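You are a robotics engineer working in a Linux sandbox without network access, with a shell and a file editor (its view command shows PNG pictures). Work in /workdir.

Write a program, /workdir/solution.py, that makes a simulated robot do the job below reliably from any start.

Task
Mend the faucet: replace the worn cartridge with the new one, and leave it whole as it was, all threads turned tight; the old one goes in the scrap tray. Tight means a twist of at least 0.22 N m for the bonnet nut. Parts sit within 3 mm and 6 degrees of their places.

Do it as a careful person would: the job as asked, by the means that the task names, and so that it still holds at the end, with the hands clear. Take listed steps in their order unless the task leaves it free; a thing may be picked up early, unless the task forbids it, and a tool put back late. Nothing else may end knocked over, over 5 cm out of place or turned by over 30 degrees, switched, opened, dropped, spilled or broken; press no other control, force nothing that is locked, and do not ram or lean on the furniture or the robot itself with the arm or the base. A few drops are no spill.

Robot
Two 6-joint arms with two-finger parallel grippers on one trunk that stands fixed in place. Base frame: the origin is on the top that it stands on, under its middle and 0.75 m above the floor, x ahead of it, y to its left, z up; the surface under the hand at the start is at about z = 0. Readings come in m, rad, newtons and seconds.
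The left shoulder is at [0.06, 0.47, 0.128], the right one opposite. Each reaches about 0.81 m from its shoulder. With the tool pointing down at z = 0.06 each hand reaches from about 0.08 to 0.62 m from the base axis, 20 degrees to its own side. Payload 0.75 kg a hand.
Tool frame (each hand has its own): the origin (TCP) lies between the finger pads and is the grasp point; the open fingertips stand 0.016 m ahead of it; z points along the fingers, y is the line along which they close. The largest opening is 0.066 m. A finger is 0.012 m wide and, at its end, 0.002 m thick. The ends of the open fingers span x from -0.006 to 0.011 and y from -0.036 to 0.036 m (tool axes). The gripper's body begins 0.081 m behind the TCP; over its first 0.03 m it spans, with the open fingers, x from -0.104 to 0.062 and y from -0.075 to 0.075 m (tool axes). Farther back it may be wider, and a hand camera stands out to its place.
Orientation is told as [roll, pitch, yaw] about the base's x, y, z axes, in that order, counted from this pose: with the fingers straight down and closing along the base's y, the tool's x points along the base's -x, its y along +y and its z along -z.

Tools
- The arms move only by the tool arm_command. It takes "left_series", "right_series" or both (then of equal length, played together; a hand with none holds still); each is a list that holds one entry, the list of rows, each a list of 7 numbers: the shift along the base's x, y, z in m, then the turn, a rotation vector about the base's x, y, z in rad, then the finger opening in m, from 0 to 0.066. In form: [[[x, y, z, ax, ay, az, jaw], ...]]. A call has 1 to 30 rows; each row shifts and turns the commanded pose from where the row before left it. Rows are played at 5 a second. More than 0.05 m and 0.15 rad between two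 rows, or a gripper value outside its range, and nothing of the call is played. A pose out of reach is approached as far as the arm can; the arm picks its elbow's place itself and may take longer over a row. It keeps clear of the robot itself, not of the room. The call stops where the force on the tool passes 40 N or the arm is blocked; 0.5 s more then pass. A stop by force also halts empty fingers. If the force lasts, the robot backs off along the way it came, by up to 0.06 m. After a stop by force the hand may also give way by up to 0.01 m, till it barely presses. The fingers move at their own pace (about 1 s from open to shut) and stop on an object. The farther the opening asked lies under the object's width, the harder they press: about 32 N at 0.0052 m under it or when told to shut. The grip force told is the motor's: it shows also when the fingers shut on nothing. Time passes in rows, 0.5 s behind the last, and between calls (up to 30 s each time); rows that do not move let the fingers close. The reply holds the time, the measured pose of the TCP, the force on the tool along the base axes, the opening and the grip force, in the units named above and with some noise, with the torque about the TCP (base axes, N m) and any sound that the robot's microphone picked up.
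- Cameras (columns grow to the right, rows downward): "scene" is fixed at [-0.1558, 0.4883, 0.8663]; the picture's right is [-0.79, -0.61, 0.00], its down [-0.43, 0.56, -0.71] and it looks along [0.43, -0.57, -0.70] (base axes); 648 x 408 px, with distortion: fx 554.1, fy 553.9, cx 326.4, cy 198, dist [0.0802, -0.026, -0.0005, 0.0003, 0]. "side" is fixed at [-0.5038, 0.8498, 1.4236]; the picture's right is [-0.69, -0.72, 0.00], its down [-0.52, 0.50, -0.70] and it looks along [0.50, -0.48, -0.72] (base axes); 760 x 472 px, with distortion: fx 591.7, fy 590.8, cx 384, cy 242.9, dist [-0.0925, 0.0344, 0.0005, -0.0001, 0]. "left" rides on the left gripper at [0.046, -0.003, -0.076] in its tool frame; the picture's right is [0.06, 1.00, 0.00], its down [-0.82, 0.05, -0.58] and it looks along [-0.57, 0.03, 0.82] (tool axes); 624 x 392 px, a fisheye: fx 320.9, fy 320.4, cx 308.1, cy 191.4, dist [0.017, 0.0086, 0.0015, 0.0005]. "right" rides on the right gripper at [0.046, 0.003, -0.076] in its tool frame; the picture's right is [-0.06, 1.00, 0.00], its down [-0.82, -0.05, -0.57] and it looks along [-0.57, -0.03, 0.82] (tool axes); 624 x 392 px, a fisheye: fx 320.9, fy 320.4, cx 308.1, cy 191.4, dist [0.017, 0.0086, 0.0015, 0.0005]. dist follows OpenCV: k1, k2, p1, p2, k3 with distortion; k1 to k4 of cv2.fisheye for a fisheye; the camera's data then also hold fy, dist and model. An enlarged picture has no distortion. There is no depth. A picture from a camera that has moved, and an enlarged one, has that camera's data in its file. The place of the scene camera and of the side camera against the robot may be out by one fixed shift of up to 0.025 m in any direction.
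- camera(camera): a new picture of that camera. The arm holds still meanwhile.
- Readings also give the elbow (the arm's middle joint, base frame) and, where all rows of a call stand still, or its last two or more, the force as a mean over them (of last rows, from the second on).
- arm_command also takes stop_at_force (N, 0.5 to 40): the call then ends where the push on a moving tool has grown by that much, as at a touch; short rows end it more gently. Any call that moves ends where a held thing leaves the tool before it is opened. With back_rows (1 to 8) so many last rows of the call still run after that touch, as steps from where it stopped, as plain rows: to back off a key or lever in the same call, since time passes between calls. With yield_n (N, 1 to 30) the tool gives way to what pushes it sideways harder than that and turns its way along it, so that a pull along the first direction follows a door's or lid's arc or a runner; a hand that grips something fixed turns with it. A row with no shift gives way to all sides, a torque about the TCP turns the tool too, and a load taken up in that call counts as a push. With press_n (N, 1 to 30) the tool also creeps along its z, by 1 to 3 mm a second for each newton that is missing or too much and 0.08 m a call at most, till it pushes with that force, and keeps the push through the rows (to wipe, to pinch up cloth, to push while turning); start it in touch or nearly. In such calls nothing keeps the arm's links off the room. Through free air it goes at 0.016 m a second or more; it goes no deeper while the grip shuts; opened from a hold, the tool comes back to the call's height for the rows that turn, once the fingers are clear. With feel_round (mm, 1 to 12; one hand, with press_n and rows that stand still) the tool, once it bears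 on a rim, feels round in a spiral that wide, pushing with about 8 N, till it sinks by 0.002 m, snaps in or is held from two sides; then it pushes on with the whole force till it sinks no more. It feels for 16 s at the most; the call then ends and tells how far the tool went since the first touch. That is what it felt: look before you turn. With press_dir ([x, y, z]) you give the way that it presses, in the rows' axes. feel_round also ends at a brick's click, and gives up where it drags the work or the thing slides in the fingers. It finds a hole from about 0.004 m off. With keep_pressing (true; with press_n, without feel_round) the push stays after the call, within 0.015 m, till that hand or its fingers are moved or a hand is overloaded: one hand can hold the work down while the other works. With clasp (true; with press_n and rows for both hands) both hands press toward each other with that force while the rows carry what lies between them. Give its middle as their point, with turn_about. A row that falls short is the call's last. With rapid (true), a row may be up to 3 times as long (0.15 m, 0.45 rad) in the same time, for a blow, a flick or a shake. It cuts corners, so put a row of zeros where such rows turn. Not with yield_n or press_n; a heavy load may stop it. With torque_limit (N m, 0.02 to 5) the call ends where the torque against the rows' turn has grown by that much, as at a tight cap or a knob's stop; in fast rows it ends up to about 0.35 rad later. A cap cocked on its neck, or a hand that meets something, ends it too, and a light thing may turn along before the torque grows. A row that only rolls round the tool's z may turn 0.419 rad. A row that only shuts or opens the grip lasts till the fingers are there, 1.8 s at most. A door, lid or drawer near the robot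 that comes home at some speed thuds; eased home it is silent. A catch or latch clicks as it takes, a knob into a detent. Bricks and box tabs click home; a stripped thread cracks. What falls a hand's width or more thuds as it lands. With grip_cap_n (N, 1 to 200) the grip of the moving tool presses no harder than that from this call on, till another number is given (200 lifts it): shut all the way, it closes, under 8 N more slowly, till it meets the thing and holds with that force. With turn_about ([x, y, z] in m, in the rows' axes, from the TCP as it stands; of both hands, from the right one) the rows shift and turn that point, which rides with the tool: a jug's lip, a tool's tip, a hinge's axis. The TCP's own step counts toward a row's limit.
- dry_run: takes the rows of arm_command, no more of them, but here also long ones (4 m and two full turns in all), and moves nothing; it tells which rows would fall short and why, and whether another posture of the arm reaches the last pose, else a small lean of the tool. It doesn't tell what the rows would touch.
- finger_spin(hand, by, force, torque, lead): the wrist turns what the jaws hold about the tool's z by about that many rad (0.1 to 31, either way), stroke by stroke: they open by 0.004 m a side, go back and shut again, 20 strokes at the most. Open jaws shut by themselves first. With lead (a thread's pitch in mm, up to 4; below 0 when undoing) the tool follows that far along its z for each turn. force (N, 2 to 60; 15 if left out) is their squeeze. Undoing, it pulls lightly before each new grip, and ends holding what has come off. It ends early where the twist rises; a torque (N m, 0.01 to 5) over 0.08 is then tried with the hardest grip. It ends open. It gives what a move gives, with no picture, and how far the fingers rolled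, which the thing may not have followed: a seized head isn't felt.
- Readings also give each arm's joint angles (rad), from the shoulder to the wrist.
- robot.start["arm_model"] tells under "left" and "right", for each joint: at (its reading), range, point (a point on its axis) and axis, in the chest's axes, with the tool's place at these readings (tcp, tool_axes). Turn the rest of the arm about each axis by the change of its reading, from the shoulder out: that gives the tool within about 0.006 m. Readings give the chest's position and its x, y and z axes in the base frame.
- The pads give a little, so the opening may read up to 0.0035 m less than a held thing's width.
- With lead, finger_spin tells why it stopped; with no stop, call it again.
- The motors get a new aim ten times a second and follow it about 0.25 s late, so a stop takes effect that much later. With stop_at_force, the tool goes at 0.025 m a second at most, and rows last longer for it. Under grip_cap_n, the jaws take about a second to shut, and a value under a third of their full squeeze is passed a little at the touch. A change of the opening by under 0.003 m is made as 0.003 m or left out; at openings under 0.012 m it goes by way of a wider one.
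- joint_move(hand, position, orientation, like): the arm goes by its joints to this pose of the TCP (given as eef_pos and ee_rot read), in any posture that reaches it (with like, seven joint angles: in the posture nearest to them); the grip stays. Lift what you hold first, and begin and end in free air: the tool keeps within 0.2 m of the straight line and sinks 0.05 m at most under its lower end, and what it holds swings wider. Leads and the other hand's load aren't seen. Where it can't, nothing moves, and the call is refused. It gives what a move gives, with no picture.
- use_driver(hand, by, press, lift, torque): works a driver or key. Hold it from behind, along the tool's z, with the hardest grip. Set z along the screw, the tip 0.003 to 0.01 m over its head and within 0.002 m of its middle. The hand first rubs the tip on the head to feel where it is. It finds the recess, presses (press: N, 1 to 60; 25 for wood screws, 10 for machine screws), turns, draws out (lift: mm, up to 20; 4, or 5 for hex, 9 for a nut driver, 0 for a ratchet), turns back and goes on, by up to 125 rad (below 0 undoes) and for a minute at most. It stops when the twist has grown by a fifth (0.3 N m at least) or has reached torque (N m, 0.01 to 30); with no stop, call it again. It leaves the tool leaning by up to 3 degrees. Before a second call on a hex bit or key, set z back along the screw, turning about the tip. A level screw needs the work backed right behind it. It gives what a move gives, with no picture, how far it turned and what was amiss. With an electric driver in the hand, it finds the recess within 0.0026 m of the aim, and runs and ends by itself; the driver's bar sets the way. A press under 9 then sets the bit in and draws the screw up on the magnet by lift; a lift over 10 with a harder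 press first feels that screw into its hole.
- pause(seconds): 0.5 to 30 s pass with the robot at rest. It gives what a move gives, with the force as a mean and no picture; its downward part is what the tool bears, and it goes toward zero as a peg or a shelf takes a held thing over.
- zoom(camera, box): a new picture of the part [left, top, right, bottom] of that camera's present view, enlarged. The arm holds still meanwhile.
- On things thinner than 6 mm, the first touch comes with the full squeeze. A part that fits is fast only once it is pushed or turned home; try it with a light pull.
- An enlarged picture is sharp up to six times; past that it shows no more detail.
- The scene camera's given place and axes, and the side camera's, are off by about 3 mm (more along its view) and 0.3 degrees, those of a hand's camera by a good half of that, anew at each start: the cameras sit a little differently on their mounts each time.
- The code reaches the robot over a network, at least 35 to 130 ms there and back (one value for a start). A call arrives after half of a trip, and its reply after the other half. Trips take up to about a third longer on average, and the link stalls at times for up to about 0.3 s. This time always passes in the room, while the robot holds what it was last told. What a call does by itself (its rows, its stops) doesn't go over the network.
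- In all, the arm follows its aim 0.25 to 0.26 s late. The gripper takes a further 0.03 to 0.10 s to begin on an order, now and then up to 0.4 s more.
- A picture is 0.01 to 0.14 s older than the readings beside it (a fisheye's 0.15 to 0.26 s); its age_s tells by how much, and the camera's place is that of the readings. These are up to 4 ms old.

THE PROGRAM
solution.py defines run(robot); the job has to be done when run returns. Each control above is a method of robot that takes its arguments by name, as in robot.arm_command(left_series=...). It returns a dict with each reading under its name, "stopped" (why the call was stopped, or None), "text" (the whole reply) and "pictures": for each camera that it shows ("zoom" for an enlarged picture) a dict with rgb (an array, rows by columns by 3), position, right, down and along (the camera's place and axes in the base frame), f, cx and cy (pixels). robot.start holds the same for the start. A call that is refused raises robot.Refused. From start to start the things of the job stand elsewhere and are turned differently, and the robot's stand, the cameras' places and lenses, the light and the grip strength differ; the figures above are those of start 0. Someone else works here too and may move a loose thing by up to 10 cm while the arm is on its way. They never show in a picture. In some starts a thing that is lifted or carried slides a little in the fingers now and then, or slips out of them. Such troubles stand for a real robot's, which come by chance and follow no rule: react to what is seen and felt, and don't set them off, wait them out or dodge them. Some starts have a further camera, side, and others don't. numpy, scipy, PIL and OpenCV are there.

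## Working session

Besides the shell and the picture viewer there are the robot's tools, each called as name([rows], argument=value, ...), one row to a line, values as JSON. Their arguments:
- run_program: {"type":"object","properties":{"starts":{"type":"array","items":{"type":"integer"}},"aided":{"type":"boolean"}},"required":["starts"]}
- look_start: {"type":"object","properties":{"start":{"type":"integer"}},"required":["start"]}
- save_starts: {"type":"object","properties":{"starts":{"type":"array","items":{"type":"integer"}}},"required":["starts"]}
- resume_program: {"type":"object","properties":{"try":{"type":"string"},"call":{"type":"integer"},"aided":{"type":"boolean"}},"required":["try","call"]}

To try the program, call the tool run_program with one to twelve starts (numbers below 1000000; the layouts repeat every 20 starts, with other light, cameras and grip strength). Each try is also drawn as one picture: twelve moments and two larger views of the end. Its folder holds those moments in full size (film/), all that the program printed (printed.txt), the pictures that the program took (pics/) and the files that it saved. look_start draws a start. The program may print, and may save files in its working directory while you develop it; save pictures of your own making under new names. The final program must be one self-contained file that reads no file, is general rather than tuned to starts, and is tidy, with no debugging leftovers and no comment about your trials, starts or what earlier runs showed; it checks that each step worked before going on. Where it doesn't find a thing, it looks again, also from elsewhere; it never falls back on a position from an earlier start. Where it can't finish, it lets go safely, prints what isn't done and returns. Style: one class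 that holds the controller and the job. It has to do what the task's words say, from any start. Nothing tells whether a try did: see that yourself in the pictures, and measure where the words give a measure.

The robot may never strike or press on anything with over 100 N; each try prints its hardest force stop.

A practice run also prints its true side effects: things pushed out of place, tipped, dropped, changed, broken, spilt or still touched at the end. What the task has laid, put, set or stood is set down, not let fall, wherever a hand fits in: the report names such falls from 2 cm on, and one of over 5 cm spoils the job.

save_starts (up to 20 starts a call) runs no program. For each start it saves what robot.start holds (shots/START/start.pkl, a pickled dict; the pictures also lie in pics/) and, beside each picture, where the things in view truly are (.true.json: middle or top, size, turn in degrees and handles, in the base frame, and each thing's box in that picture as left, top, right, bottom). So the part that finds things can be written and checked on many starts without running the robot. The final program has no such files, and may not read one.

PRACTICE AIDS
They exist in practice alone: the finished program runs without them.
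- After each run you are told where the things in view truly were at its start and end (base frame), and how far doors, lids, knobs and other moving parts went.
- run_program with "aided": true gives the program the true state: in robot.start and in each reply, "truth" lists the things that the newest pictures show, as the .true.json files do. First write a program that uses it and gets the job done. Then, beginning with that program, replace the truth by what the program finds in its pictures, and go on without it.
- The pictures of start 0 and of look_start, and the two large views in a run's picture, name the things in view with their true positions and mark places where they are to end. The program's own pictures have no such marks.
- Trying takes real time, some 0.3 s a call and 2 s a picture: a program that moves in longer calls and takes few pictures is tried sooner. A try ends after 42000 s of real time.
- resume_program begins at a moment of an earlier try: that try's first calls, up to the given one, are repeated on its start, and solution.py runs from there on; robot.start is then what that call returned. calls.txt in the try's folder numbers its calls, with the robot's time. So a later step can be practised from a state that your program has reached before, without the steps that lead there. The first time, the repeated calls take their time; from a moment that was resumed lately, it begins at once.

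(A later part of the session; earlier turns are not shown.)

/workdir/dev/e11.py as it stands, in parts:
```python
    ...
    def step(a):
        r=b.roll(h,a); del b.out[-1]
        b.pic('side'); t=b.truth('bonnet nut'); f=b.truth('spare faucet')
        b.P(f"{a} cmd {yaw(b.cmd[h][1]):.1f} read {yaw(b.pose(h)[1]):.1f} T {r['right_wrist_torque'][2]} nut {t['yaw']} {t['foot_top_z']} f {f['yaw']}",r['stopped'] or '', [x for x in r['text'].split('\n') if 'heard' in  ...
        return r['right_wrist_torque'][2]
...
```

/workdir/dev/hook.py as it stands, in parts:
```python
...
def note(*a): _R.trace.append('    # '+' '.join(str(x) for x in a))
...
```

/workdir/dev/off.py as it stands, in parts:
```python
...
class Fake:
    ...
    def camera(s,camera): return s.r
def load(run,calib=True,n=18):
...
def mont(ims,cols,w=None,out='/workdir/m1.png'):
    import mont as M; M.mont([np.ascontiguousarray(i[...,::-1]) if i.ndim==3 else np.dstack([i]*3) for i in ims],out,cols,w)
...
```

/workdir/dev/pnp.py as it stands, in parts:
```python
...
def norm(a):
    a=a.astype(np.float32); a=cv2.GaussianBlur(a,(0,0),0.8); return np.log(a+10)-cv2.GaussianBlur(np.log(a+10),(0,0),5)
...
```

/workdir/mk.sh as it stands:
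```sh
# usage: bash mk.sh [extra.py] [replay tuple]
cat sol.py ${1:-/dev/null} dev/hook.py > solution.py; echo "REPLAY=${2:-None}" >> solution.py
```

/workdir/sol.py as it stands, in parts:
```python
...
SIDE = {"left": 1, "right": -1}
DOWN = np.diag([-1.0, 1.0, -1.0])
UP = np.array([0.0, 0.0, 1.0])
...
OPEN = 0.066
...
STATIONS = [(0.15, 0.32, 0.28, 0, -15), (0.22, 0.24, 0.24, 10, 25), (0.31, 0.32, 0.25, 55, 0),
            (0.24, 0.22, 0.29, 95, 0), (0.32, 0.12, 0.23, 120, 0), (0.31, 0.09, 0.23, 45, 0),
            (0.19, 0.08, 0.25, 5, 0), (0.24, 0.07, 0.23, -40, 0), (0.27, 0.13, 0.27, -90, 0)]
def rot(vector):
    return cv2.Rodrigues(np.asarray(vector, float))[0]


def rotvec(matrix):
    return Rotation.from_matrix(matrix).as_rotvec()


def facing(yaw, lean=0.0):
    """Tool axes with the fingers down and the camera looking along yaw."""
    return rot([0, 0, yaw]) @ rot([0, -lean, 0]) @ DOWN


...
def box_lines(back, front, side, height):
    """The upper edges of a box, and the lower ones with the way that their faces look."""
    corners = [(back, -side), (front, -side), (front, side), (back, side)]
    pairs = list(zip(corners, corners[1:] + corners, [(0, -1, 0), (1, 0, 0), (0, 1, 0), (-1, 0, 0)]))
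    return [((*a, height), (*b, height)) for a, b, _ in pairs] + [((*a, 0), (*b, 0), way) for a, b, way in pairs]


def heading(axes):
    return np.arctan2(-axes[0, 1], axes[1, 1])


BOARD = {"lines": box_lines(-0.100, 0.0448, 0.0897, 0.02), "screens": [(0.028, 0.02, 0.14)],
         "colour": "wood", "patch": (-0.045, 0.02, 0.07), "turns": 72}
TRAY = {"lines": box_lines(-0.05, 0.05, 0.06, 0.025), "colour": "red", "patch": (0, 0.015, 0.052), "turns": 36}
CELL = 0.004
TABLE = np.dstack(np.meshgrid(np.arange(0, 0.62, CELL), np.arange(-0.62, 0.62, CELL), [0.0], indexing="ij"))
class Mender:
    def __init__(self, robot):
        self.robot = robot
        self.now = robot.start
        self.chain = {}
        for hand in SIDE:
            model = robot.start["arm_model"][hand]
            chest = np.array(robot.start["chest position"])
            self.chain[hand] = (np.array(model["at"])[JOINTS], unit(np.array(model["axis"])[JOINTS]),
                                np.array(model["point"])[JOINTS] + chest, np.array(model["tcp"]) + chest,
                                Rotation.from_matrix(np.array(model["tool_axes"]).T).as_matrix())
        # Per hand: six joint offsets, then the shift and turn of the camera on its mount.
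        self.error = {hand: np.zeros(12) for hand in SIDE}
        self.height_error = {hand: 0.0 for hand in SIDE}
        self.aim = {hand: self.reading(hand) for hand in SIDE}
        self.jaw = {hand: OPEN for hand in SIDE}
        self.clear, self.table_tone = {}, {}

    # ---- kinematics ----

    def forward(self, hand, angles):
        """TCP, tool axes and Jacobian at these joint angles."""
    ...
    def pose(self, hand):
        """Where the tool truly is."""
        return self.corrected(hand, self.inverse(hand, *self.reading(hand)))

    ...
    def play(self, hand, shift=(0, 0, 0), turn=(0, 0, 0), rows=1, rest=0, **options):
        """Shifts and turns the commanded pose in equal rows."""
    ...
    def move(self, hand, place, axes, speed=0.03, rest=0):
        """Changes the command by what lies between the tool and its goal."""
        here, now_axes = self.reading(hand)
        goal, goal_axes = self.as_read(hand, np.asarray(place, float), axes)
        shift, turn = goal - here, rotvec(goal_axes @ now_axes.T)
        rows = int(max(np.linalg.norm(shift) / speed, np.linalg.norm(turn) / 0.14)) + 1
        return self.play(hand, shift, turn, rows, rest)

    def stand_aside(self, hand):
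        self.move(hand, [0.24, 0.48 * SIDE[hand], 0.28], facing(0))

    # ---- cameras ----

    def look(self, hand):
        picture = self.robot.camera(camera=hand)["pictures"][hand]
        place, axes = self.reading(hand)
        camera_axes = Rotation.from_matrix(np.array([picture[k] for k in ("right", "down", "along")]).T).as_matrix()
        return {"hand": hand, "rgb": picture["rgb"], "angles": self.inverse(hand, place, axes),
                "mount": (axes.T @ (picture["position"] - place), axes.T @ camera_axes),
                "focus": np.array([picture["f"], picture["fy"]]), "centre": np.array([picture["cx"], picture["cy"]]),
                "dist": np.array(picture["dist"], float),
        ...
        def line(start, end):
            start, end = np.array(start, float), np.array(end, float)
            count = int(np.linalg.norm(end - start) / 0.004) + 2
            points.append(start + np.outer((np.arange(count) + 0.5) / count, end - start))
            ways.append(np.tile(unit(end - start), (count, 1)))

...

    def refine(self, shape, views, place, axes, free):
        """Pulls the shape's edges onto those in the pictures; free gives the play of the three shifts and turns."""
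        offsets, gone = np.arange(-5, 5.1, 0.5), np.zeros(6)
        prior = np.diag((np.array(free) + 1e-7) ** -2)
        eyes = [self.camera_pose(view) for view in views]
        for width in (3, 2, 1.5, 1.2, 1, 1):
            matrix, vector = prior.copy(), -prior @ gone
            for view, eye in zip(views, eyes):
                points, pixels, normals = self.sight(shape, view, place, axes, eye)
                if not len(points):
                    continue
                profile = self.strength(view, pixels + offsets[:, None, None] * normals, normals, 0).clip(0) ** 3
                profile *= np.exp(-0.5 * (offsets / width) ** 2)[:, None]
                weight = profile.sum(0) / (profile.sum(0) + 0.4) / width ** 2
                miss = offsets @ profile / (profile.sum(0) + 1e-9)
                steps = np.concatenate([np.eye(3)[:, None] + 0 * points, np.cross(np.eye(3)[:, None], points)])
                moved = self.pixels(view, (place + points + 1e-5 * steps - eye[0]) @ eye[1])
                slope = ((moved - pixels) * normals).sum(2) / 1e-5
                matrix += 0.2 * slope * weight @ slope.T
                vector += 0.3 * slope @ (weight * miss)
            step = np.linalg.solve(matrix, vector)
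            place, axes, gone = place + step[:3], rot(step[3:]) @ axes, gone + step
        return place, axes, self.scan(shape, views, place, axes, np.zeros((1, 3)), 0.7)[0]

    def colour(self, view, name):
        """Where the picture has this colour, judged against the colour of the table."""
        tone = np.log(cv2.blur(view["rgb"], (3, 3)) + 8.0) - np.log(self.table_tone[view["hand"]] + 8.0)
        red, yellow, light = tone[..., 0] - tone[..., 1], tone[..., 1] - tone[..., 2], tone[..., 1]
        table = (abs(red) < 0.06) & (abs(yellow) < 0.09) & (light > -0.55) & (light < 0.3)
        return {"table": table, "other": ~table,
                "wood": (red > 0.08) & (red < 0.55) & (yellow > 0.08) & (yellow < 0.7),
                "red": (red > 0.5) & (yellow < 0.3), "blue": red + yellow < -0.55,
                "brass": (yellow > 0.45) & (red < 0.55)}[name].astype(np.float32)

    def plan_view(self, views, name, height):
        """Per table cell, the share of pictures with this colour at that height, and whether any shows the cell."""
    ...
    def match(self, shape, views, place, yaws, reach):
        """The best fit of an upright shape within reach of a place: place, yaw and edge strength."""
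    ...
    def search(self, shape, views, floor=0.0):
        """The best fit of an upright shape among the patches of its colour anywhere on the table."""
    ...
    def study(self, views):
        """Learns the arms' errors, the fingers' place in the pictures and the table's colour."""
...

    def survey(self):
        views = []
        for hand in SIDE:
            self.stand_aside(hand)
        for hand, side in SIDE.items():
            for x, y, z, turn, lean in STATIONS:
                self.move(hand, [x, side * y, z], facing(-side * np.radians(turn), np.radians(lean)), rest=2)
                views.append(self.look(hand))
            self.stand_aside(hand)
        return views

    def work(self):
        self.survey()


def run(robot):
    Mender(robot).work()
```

View /workdir/m1.png

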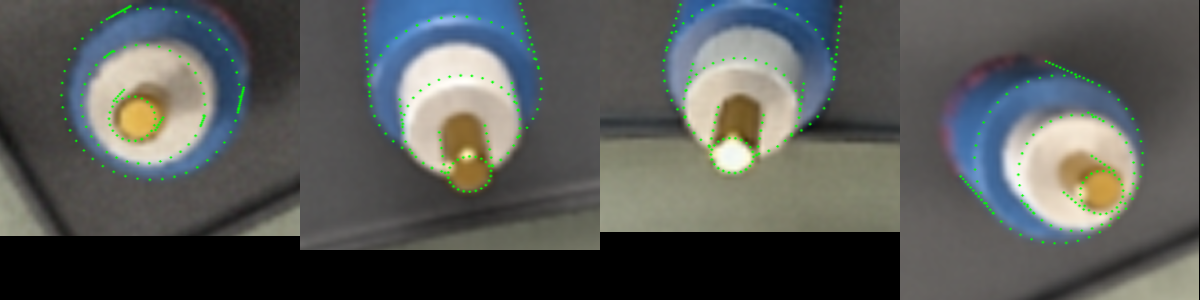

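```bash
cd /workdir; python - <<'E'
s=open('sol.py').read()
a=s.index('BOARD = {'); b=s.index('CELL = 0.004')
s=s[:a]+'''def stacked(*levels):
    """One shape made of several, each raised by a height."""
    whole = dict(levels[0][0], rings=[], solids=[], screens=[], lines=[])
    for shape, z in levels:
        whole["rings"] += [(radius, height + z, *middle) for radius, height, *middle in shape.get("rings", [])]
        for kind in ("solids", "screens"):
            whole[kind] += [(radius, low + z, high + z) for radius, low, high in shape.get(kind, [])]
        whole["lines"] += [(a + z * UP, b + z * UP, *way) for a, b, *way in shape.get("lines", [])]
    return whole


PLATE = [(0.029, 0.064), (0.029, -0.05), (0.02, -0.07), (0, -0.078), (-0.02, -0.07), (-0.029, -0.05),
         (-0.029, 0.064), (-0.017, 0.076), (0.017, 0.076)]
BODY = {"lines": box_lines(-0.100, 0.0448, 0.0897, 0.0235)
        + [((*a, 0.03), (*b, 0.03)) for a, b in zip(PLATE, PLATE[1:] + PLATE)],
        "screens": [(0.028, 0.03, 0.088)], "colour": "wood", "patch": (-0.045, 0.024, 0.07), "turns": 72}
TRAY = {"lines": box_lines(-0.05, 0.05, 0.06, 0.025), "colour": "red", "patch": (0, 0.015, 0.052), "turns": 36}
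CARTRIDGE = {"rings": [(0.0172, 0.044), (0.012, 0.044), (0.012, 0.0585), (0.004, 0.0585), (0.0038, 0.076)],
             "solids": [(0.0175, 0, 0.044), (0.012, 0.044, 0.0585), (0.004, 0.0585, 0.076)],
             "seat": 0.066, "grip": 0.063, "width": 0.024}
PARTS = {
    "worn cartridge": dict(CARTRIDGE, colour="other", patch=(0, 0.03, 0.02)),
    "new cartridge": dict(CARTRIDGE, colour="blue", patch=(0, 0.03, 0.018), sink=0.003),
    "nut": {"rings": [(0.0235, 0.024), (0.013, 0.024)], "solids": [(0.0245, 0, 0.023)],
            "seat": 0.090, "grip": 0.022, "width": 0.049, "colour": "brass", "patch": (0, 0.02, 0.025)},
    "dome": {"rings": [(0.026, 0.030), (0.013, 0.034)], "solids": [(0.028, 0, 0.028)],
             "seat": 0.088, "grip": 0.024, "width": 0.056, "colour": "other", "patch": (0, 0.025, 0.028)},
    "lever": {"rings": [(0.0172, 0.0255), (0.0027, 0.0275, 0, 0.005), (0.0027, 0.0275, 0, -0.005)],
              "solids": [(0.02, 0, 0.022)], "turns": 72,
              "seat": 0.126, "grip": 0.021, "width": 0.040, "colour": "other", "patch": (-0.01, 0.025, 0.024)}}
TRANSIT = 0.2
'''+s[b:]
s=s.replace("def refine(self, shape, views, place, axes, free):","def refine(self, shape, views, place, axes, free, frame=np.eye(3)):")
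s=s.replace("np.concatenate([np.eye(3)[:, None] + 0 * points, np.cross(np.eye(3)[:, None], points)])","np.concatenate([frame.T[:, None] + 0 * points, np.cross(frame.T[:, None], points)])")
s=s.replace("place + step[:3], rot(step[3:]) @ axes, gone + step","place + frame @ step[:3], rot(frame @ step[3:]) @ axes, gone + step")
s=s.replace('''        return {"table": table, "other": ~table,
''','''        grey = (red + yellow < -0.04) & (red + yellow > -0.5) & (light < -0.4) & (light > -1.3)
        return {"table": table, "grey": grey, "other": ~table & ~grey,
''')
s=s.replace('''        self.clear, self.table_tone = {}, {}
''','''        self.clear, self.table_tone = {}, {}
        self.fitted = ["worn cartridge", "nut", "dome", "lever"]
        self.places = {}
        self.held = {}
''')
s=s.replace('''    # ---- cameras ----
''','''    def shoulder(self, hand):
        return self.chain[hand][2][1]

    def bearing(self, hand, place):
        offset = place - self.shoulder(hand)
        return np.arctan2(offset[1], offset[0]), np.hypot(*offset[:2])

    def reach(self, hand, height, lean=0.0):
        """How far from its shoulder the tool gets at this height, with the elbow still bent."""
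        rise = height + 0.2 * np.cos(lean) - self.shoulder(hand)[2]
        return np.sqrt(0.592 ** 2 - rise ** 2) + 0.2 * np.sin(lean)

    def least_lean(self, hand, place):
        distance = self.bearing(hand, place)[1]
        return next((lean for lean in np.radians(np.arange(0, 50, 3)) if self.reach(hand, 0.19, lean) > distance), 0.9)

    def force(self, hand):
        return self.now[hand + "_ft_force"][2]

    def steer(self, hand, goal, axes, step):
        """One step up or down toward a goal, with most of the side error taken out."""
        here, turn = self.pose(hand)
        miss = goal - here
        self.move(hand, here + [0.65 * miss[0], 0.65 * miss[1], np.clip(miss[2], -step, step)],
                  rot(0.6 * rotvec(axes @ turn.T)) @ turn, speed=0.004)

    def descend(self, hand, goal, axes):
        """Goes straight down to a goal by the readings; False if the tool comes to bear on something."""
        forces = []
        for _ in range(70):
            miss = goal - self.pose(hand)[0]
            if miss[2] > -0.001:
                return True
            self.steer(hand, goal, axes, 0.003 if miss[2] > -0.015 else 0.006)
            forces.append(self.force(hand))
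            if forces[-1] > max(11, np.median(forces) + 6):
                break
        return False

    def travel(self, hand, goal, axes):
        """Up to the transit height, across, and down to the goal."""
        here, turn = self.pose(hand)
        if np.linalg.norm((goal - here)[:2]) > 0.02:
            if here[2] < TRANSIT - 0.015:
                self.move(hand, [*here[:2], TRANSIT + 0.005], turn)
            if goal[2] < TRANSIT - 0.02:
                self.move(hand, [*goal[:2], TRANSIT], axes)
        self.move(hand, goal, axes, rest=1)

    def grip(self, hand, opening):
        self.jaw[hand] = opening
        self.play(hand)
        return self.now[hand + "_opening"]

    def roll(self, hand, angle, rise=0.0, pace=0.3, **options):
        """Turns the last joint alone; a positive angle is counterclockwise from above."""
        return self.play(hand, rise * UP, -angle * self.aim[hand][1][:, 2], int(abs(angle) / pace) + 1, **options)

    # ---- cameras ----
''')
i=s.index('    def survey(self):')
s=s[:i]+'''    def survey(self):
        views = []
        for hand in SIDE:
            self.stand_aside(hand)
        for hand, side in SIDE.items():
            for x, y, z, turn, lean in STATIONS:
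                self.move(hand, [x, side * y, z], facing(-side * np.radians(turn), np.radians(lean)), rest=2)
                views.append(self.look(hand))
            self.stand_aside(hand)
        return views

    def shape(self, name):
        if name == "faucet":
            return stacked((BODY, 0), *[(PARTS[part], PARTS[part]["seat"]) for part in self.fitted])
        return TRAY if name == "scrap tray" else PARTS[name]

    def take_stock(self, views):
        """Finds the things of the job and the free room between them."""
        self.study(views)
        faucet = self.shape("faucet")
        place, yaw, score = self.search(dict(faucet, sink=0.01), views)
        for hand in SIDE:
            own = [view for view in views if view["hand"] == hand]
            self.height_error[hand] = self.refine(faucet, own, place, rot(yaw * UP), [0.002] * 3 + [0, 0, 0.01])[0][2]
        self.places["faucet"] = self.match(faucet, views, place * [1, 1, 0], [yaw], 0.004)[:2]
        for name in ("scrap tray", "new cartridge"):
            self.places[name] = self.search(self.shape(name), views)[:2]

        def clearance(cells):
            return cv2.distanceTransform(np.pad(cells, 1).astype(np.uint8), cv2.DIST_L2, 5)[1:-1, 1:-1] * CELL

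        table, grey = (self.plan_view(views, name, 0.002)[0] > 0.4 for name in ("table", "grey"))
        grey |= self.distance(self.places["new cartridge"][0]) < 0.03
        low = table | grey | (self.distance(self.places["scrap tray"][0]) < 0.09) | (self.distance(place) < 0.145)
        low = cv2.morphologyEx(low.astype(np.uint8), cv2.MORPH_CLOSE, np.ones((5, 5)))
        self.room = {"table": clearance(table), "tray": clearance(grey) - 0.005, "tall": clearance(low)}

    @staticmethod
    def distance(place):
        return np.linalg.norm((TABLE - place)[..., :2], axis=2)

    def parking_spot(self, hand, name):
        """A free place to stand a part, and the yaw of the hand there."""
        flat = np.maximum(self.room["table"], self.room["tray"])
        for other, (place, yaw) in self.places.items():
            if other in PARTS and other != name:
                flat = np.minimum(flat, self.distance(place) - 0.032)
            if other == "lever" != name:
                flat = np.minimum(flat, self.distance(place - 0.055 * rot(yaw * UP)[:, 0]) - 0.02)
        faucet, arm = self.distance(self.places["faucet"][0]), self.distance(self.shoulder(hand))
        margin = np.min([flat - 0.05, self.room["tall"] - 0.09, faucet - 0.145, self.distance(np.zeros(3)) - 0.15,
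                         arm - 0.21, self.reach(hand, TRANSIT) - arm], 0)
        if name == "lever":
            margin = np.minimum(margin, np.roll(flat, round(0.06 / CELL), 0) - 0.02)
        cell = np.unravel_index((np.minimum(margin, 0.012) - 0.05 * faucet).argmax(), margin.shape)
        self.dbg = margin[cell]
        return TABLE[cell] + 0.004 * UP * (self.room["tray"][cell] > 0)

    def work(self):
        self.take_stock(self.survey())


def run(robot):
    Mender(robot).work()
'''
open('sol.py','w').write(s)
E
cd dev; cat > t7.py <<'E'
from off import *
I=[]
for s in sys.argv[1:]:
    m,V=load(s); m.calibrate=lambda v:0; t=time.time(); m.take_stock(V[:18]); print(s,m.height_error['left'].round(4),m.height_error['right'].round(4),{k:((p*1000).round(1).tolist(),int(np.degrees(y))) for k,(p,y) in m.places.items()},round(time.time()-t))
    im=np.dstack([(m.room['table']>0)*150,(m.room['tray']>0)*150,(m.room['tall']>0)*100]).astype(np.uint8); h='left' if m.places['faucet'][0][1]>0 else 'right'
    for h in SIDE:
      for n in ('lever','dome','nut'):
        p=m.parking_spot(h,n); m.places[n]=(p,0); print('   ',h,n,p,m.dbg.round(3),end=''); c=(int((p[1]+.62)/CELL),int(p[0]/CELL)); cv2.circle(im,c,7,(255,255,0),1)
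        if n=='lever': cv2.line(im,c,(c[0],c[1]-18),(255,255,0),2)
      print(); [m.places.pop(n) for n in ('lever','dome','nut')]
    I.append(im[::-1,::-1])
mont(I,4,400)
E
python t7.py 015_start{0,3,16,9}
```

```text
015_start0 0.0021 0.0043 {'faucet': ([369.0, -76.1, 0.6], 0), 'scrap tray': ([371.4, -295.7, -4.9], 0), 'new cartridge': ([305.9, 145.6, 3.2], 0)} 18
    left lever [ 0.204 -0.02   0.   ] 0.014    left dome [0.212 0.076 0.   ] 0.013    left nut [0.372 0.216 0.004] 0.013
    right lever [ 0.208 -0.08   0.   ] 0.012    right dome [ 0.212 -0.176  0.   ] 0.012    right nut [0.208 0.02  0.   ] 0.012
015_start3 -0.001 -0.0004 {'faucet': ([213.2, 54.7, 0.5], 41), 'scrap tray': ([316.5, -176.6, -4.1], 10), 'new cartridge': ([281.3, 276.7, 3.1], 0)} 17
    left lever [0.112 0.176 0.   ] 0.013    left dome [0.336 0.14  0.   ] 0.005    left nut [0.392 0.376 0.   ] 0.015
    right lever [ 0.128 -0.1    0.   ] 0.012    right dome [ 0.328 -0.052  0.   ] 0.01    right nut [ 0.196 -0.168  0.   ] 0.014
015_start16 0.0005 0.0002 {'faucet': ([225.4, -23.2, 0.2], -44), 'scrap tray': ([264.0, -254.7, -3.8], 176), 'new cartridge': ([282.8, 211.6, 3.1], 0)} 19
    left lever [0.124 0.104 0.   ] 0.012    left dome [0.228 0.288 0.004] 0.012    left nut [0.096 0.224 0.   ] 0.01
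    right lever [ 0.116 -0.136  0.   ] 0.012    right dome [ 0.148 -0.228  0.   ] 0.015    right nut [ 0.384 -0.26   0.   ] 0.012
015_start9 0.0005 0.0005 {'faucet': ([374.4, -111.4, 0.3], -24), 'scrap tray': ([335.1, -334.9, -5.2], 174), 'new cartridge': ([381.5, 97.4, 2.8], 0)} 18
    left lever [ 0.24  -0.008  0.   ] 0.015    left dome [0.216 0.084 0.   ] 0.013    left nut [0.344 0.184 0.004] 0.012
    right lever [ 0.228 -0.036  0.   ] 0.014    right dome [ 0.248 -0.228  0.   ] 0.015    right nut [ 0.188 -0.124  0.   ] 0.014
```

View /workdir/m1.png

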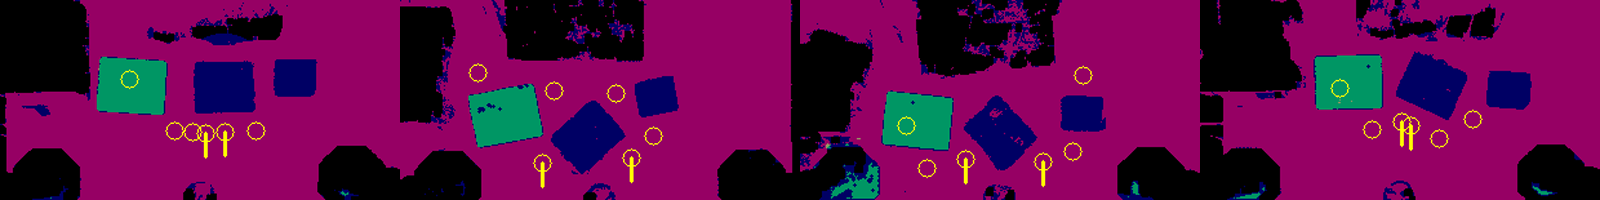

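```bash
cd /workdir; python - <<'E'
s=open('sol.py').read()
s=s.replace('''table, grey = (self.plan_view(views, name, 0.002)[0] > 0.4 for name in ("table", "grey"))''','''table, grey = (self.plan_view(views, name, 0.002)[0] > share for name, share in (("table", 0.62), ("grey", 0.4)))''')
i=s.index('    def work(self):')
s=s[:i]+'''    def grip_yaw(self, hand, name):
        """The hand's yaw over a thing: across the lever's handle, else straight from the shoulder."""
        place, yaw = self.places[name]
        bearing = self.bearing(hand, place)[0]
        if name in ("faucet", "lever"):
            return bearing + (yaw - bearing + 2.6) % (2 * np.pi) - 2.6 if np.cos(yaw - bearing) > -0.85 else yaw + np.pi
        return bearing

    def find(self, hand, name):
        """Looks at a thing from close by and measures where it stands."""
        shape = self.shape(name)
        place, yaw = self.places[name]
        height = TRANSIT if name in ("faucet", "scrap tray") else place[2] + shape["grip"] + 0.065
        bearing, distance = self.bearing(hand, place)
        over, turn = np.r_[place[:2], height], self.grip_yaw(hand, name)
        if distance > self.reach(hand, height):
            over, turn = over - (distance - self.reach(hand, height) + 0.02) * rot(bearing * UP)[:, 0], bearing
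        self.travel(hand, over, facing(turn))
        view = self.look(hand)
        yaws = yaw + np.radians([-4, 0, 4] if "turns" in shape else [0])
        found = self.match(shape, [view], place, yaws, 0.012)
        note(name, (found[0] * 1000).round(1), round(np.degrees(found[1]), 1), round(found[2], 2))
        self.places[name] = np.r_[found[0][:2], place[2]], found[1]

    def take(self, hand, name, lean=0.0):
        thing = "faucet" if name in self.fitted else name
        part = PARTS[name]
        self.find(hand, thing)
        place, yaw = self.places[thing]
        place = place + part["seat"] * UP * (thing == "faucet")
        axes = facing(self.bearing(hand, place)[0] if "cartridge" in name else self.grip_yaw(hand, thing), lean)
        goal = place + part["grip"] * UP - 0.012 * np.sin(lean) * axes[:, 2] * 1
        self.move(hand, goal + 0.04 * UP, axes)
        reached = self.descend(hand, goal, axes)
        here, turn = self.pose(hand)
        note("miss", ((here - goal) * 1000).round(1), reached)
        self.grip(hand, 0.0)
        after, turn = self.pose(hand)
        offset = turn.T @ (place - after) * [1, 0, 1] + [0, 1, 0] * (turn.T @ (place - goal))
        self.held[hand] = name, offset, turn.T @ rot(yaw * UP)

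    def hand_for(self, hand, place, axes):
        """The tool pose that gives the held part this pose."""
        _, offset, inner = self.held[hand]
        turn = axes @ inner.T
        return place - turn @ offset, turn

    def let_go(self, hand):
        here, axes = self.pose(hand)
        self.grip(hand, OPEN)
        del self.held[hand]
        for _ in range(4):
            self.steer(hand, here + 0.05 * UP, axes, 0.011)

    def set_down(self, hand, place, yaw):
        name = self.held[hand][0]
        goal, axes = self.hand_for(hand, place, rot(yaw * UP))
        self.travel(hand, goal + 0.04 * UP, axes)
        self.descend(hand, goal - 0.004 * UP, axes)
        here, axes = self.pose(hand)
        rest = here + axes @ self.held[hand][1]
        note("set", (rest * 1000).round(1))
        self.places[name] = np.r_[rest[:2], place[2]], yaw
        self.let_go(hand)

    def work(self):
        self.take_stock(self.survey())


def run(robot):
    Mender(robot).work()
'''
open('sol.py','w').write(s)
E
cat > dev/d1.py <<'E'

class Dev(Mender):
    def around(s,h,place,z):
        b=s.bearing(h,place)[0]
        for a in (-1.3,1.3):
            s.move(h,np.r_[place[:2],z],facing(b+a),rest=1); s.look(h)
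    def pull(s,h,n):
        z=s.pose(h)[0][2]
        for i in range(20):
            s.play(h,.004*UP)
            if s.pose(h)[0][2]-z>n: break
        s.robot.camera(camera='side' if 'side' in s.robot.start['pictures'] else 'scene')
    def work(s):
        s.take_stock(s.survey()); note(s.height_error,s.places)
        h='left' if s.places['faucet'][0][1]>0 else 'right'
        for name in ('lever','dome','nut'):
            s.travel(h,np.r_[s.places['faucet'][0][:2],.2],facing(0)); s.around(h,s.places['faucet'][0],.2 if name=='lever' else .18)
            s.take(h,name); s.look(h)
            if name=='nut':
                for k in range(5):
                    s.grip(h,OPEN); s.roll(h,s.now[h+'_joint angles'][6]-2.4); s.grip(h,0); s.roll(h,4.8,.0015); s.robot.camera(camera='scene')
                s.grip(h,OPEN); s.roll(h,-2.4); s.grip(h,0)
                p,R=s.pose(h); s.held[h]=(name,s.held[h][1],DOWN.T)
            s.pull(h,.012)
            s.fitted.remove(name); p,R=s.pose(h); s.move(h,np.r_[p[:2],.2],R,speed=.01,rest=1); s.look(h)
            spot=s.parking_spot(h,name); yaw=0 if name=='lever' else s.bearing(h,spot)[0]-heading(R)+heading(R@s.held[h][2])
            s.set_down(h,spot,yaw); s.find(h,name); s.around(h,spot,.085)
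        s.travel(h,np.r_[s.places['faucet'][0][:2],.2],facing(0)); s.around(h,s.places['faucet'][0],.18)
        if h=='left': s.stand_aside(h)
        h='right'; lean=s.least_lean(h,s.places['faucet'][0]); note('lean',lean)
        s.take(h,'worn cartridge',lean); s.look(h); s.pull(h,.012); s.fitted=[]
        p,R=s.pose(h); s.move(h,np.r_[p[:2],.19],R,speed=.01,rest=1); s.look(h)
        s.find(h,'scrap tray'); p,R=s.pose(h); s.set_down(h,s.places['scrap tray'][0]*[1,1,0]+.004*UP,heading(R@s.held[h][2]))
        s.find(h,'faucet'); s.stand_aside(h)
        h='left'; lean=s.least_lean(h,s.places['faucet'][0]); note('lean',lean)
        s.take(h,'new cartridge',lean); s.look(h); s.find(h,'faucet')
E
bash mk.sh dev/d1.py
```

```text
(no output)
```

run_program(starts=[0,3,9], aided=true)

```text
start 0: the program ran to its end; ended at 400 s after 299 calls; force stops 0; side effects: new cartridge is still touched; picture: runs/016_start0/film.png
truly, at the start (base frame, m): spare faucet middle [0.339, -0.077, 0.05], turned -90.0 degrees; new cartridge middle [0.307, 0.145, 0.042], turned 156.0 degrees; trim dome middle [0.368, -0.077, 0.105], turned -90.0 degrees; mixer lever middle [0.342, -0.077, 0.144], turned -90.0 degrees; scrap tray top [0.368, -0.296, 0.004], turned -90.0 degrees; orange t-shirt middle [0.436, 0.453, 0.036], its own corners (two of the hem, then the upper outer ends) [[0.44, 0.374, 0.005], [0.432, 0.446, 0.005], [0.534, 0.502, 0.005], [0.359, 0.398, 0.005]], the middle of its top edge [0.459, 0.537, 0.009], 21% lying open; washing tub middle [0.445, 0.45, 0.035], turned -90.0 degrees; scrap tray middle [0.368, -0.296, 0.013], turned -90.0 degrees; faucet leaflet middle [0.566, -0.048, 0.133], turned -87.0 degrees; parts tray middle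 [0.351, 0.206, 0.005], turned -94.0 degrees
truly, at the end (base frame, m): spare faucet middle [0.339, -0.077, 0.05], turned -90.0 degrees; new cartridge middle [0.31, 0.037, 0.183], turned 151.0 degrees; trim dome middle [0.204, -0.004, 0.017], turned -18.0 degrees; bonnet nut middle [0.256, -0.233, 0.012], turned -161.0 degrees; mixer lever middle [0.181, -0.1, 0.018], turned -90.0 degrees; worn cartridge middle [0.371, -0.295, 0.042], turned -114.0 degrees; scrap tray top [0.368, -0.296, 0.004], turned -90.0 degrees; parts tray middle [0.351, 0.206, 0.005], turned -94.0 degrees; faucet leaflet middle [0.566, -0.048, 0.133], turned -87.0 degrees; scrap tray middle [0.368, -0.296, 0.013], turned -90.0 degrees

start 3: the program ran to its end; ended at 387 s after 296 calls; force stops 3, the hardest at 51 N; side effects: new cartridge is still touched; picture: runs/016_start3/film.png
truly, at the start (base frame, m): spare faucet middle [0.201, 0.035, 0.05], turned -49.0 degrees; new cartridge middle [0.293, 0.276, 0.042], turned -157.0 degrees; trim dome middle [0.223, 0.054, 0.105], turned -49.0 degrees; mixer lever middle [0.203, 0.037, 0.144], turned -49.0 degrees; scrap tray top [0.324, -0.178, 0.004], turned -79.0 degrees; parts tray middle [0.269, 0.289, 0.005], turned -79.0 degrees; scrap tray middle [0.324, -0.178, 0.013], turned -79.0 degrees; faucet leaflet middle [0.533, 0.071, 0.133], turned -91.0 degrees; orange t-shirt middle [0.386, 0.553, 0.036], its own corners (two of the hem, then the upper outer ends) [[0.39, 0.474, 0.005], [0.382, 0.546, 0.005], [0.484, 0.602, 0.005], [0.309, 0.498, 0.005]], the middle of its top edge [0.409, 0.637, 0.009], 21% lying open; washing tub middle [0.395, 0.55, 0.035], turned -90.0 degrees
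truly, at the end (base frame, m): spare faucet middle [0.098, 0.188, 0.055], turned -128.0 degrees; new cartridge middle [0.222, 0.068, 0.183], turned -84.0 degrees; trim dome middle [0.348, 0.136, 0.017], turned -140.0 degrees; bonnet nut middle [0.119, 0.17, 0.109], turned 9.0 degrees; mixer lever middle [0.237, -0.218, 0.014], turned 143.0 degrees; worn cartridge middle [0.119, 0.17, 0.109], turned -128.0 degrees; scrap tray top [0.333, -0.178, 0.004], turned -77.0 degrees; parts tray middle [0.245, 0.296, 0.005], turned -83.0 degrees; faucet leaflet middle [0.533, 0.071, 0.133], turned -91.0 degrees; scrap tray middle [0.333, -0.178, 0.013], turned -77.0 degrees

start 9: the program ran to its end; ended at 431 s after 310 calls; force stops 0; side effects: new cartridge is still touched; picture: runs/016_start9/film.png
truly, at the start (base frame, m): spare faucet middle [0.345, -0.103, 0.05], turned -116.0 degrees; new cartridge middle [0.381, 0.093, 0.042], turned 47.0 degrees; trim dome middle [0.372, -0.116, 0.105], turned -116.0 degrees; mixer lever middle [0.348, -0.104, 0.144], turned -116.0 degrees; scrap tray top [0.329, -0.339, 0.004], turned -96.0 degrees; orange t-shirt middle [0.436, 0.403, 0.036], its own corners (two of the hem, then the upper outer ends) [[0.44, 0.324, 0.005], [0.432, 0.396, 0.005], [0.534, 0.452, 0.005], [0.359, 0.348, 0.005]], the middle of its top edge [0.459, 0.487, 0.009], 21% lying open; washing tub middle [0.445, 0.4, 0.035], turned -90.0 degrees; scrap tray middle [0.329, -0.339, 0.013], turned -96.0 degrees; faucet leaflet middle [0.579, -0.084, 0.133], turned -89.0 degrees; parts tray middle [0.362, 0.152, 0.005], turned -89.0 degrees
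truly, at the end (base frame, m): spare faucet middle [0.345, -0.106, 0.05], turned -117.0 degrees; new cartridge middle [0.291, 0.033, 0.189], turned 33.0 degrees; trim dome middle [0.241, -0.23, 0.017], turned -38.0 degrees; bonnet nut middle [0.184, -0.123, 0.012], turned -164.0 degrees; mixer lever middle [0.2, -0.038, 0.018], turned -91.0 degrees; worn cartridge middle [0.333, -0.338, 0.042], turned -140.0 degrees; scrap tray top [0.329, -0.339, 0.004], turned -96.0 degrees; parts tray middle [0.362, 0.152, 0.005], turned -89.0 degrees; faucet leaflet middle [0.579, -0.084, 0.133], turned -89.0 degrees; scrap tray middle [0.329, -0.339, 0.013], turned -96.0 degrees; orange t-shirt middle [0.436, 0.403, 0.036], its own corners (two of the hem, then the upper outer ends) [[0.44, 0.324, 0.005], [0.432, 0.396, 0.005], [0.534, 0.452, 0.005], [0.359, 0.348, 0.005]], the middle of its top edge [0.459, 0.487, 0.009], 21% lying open
```

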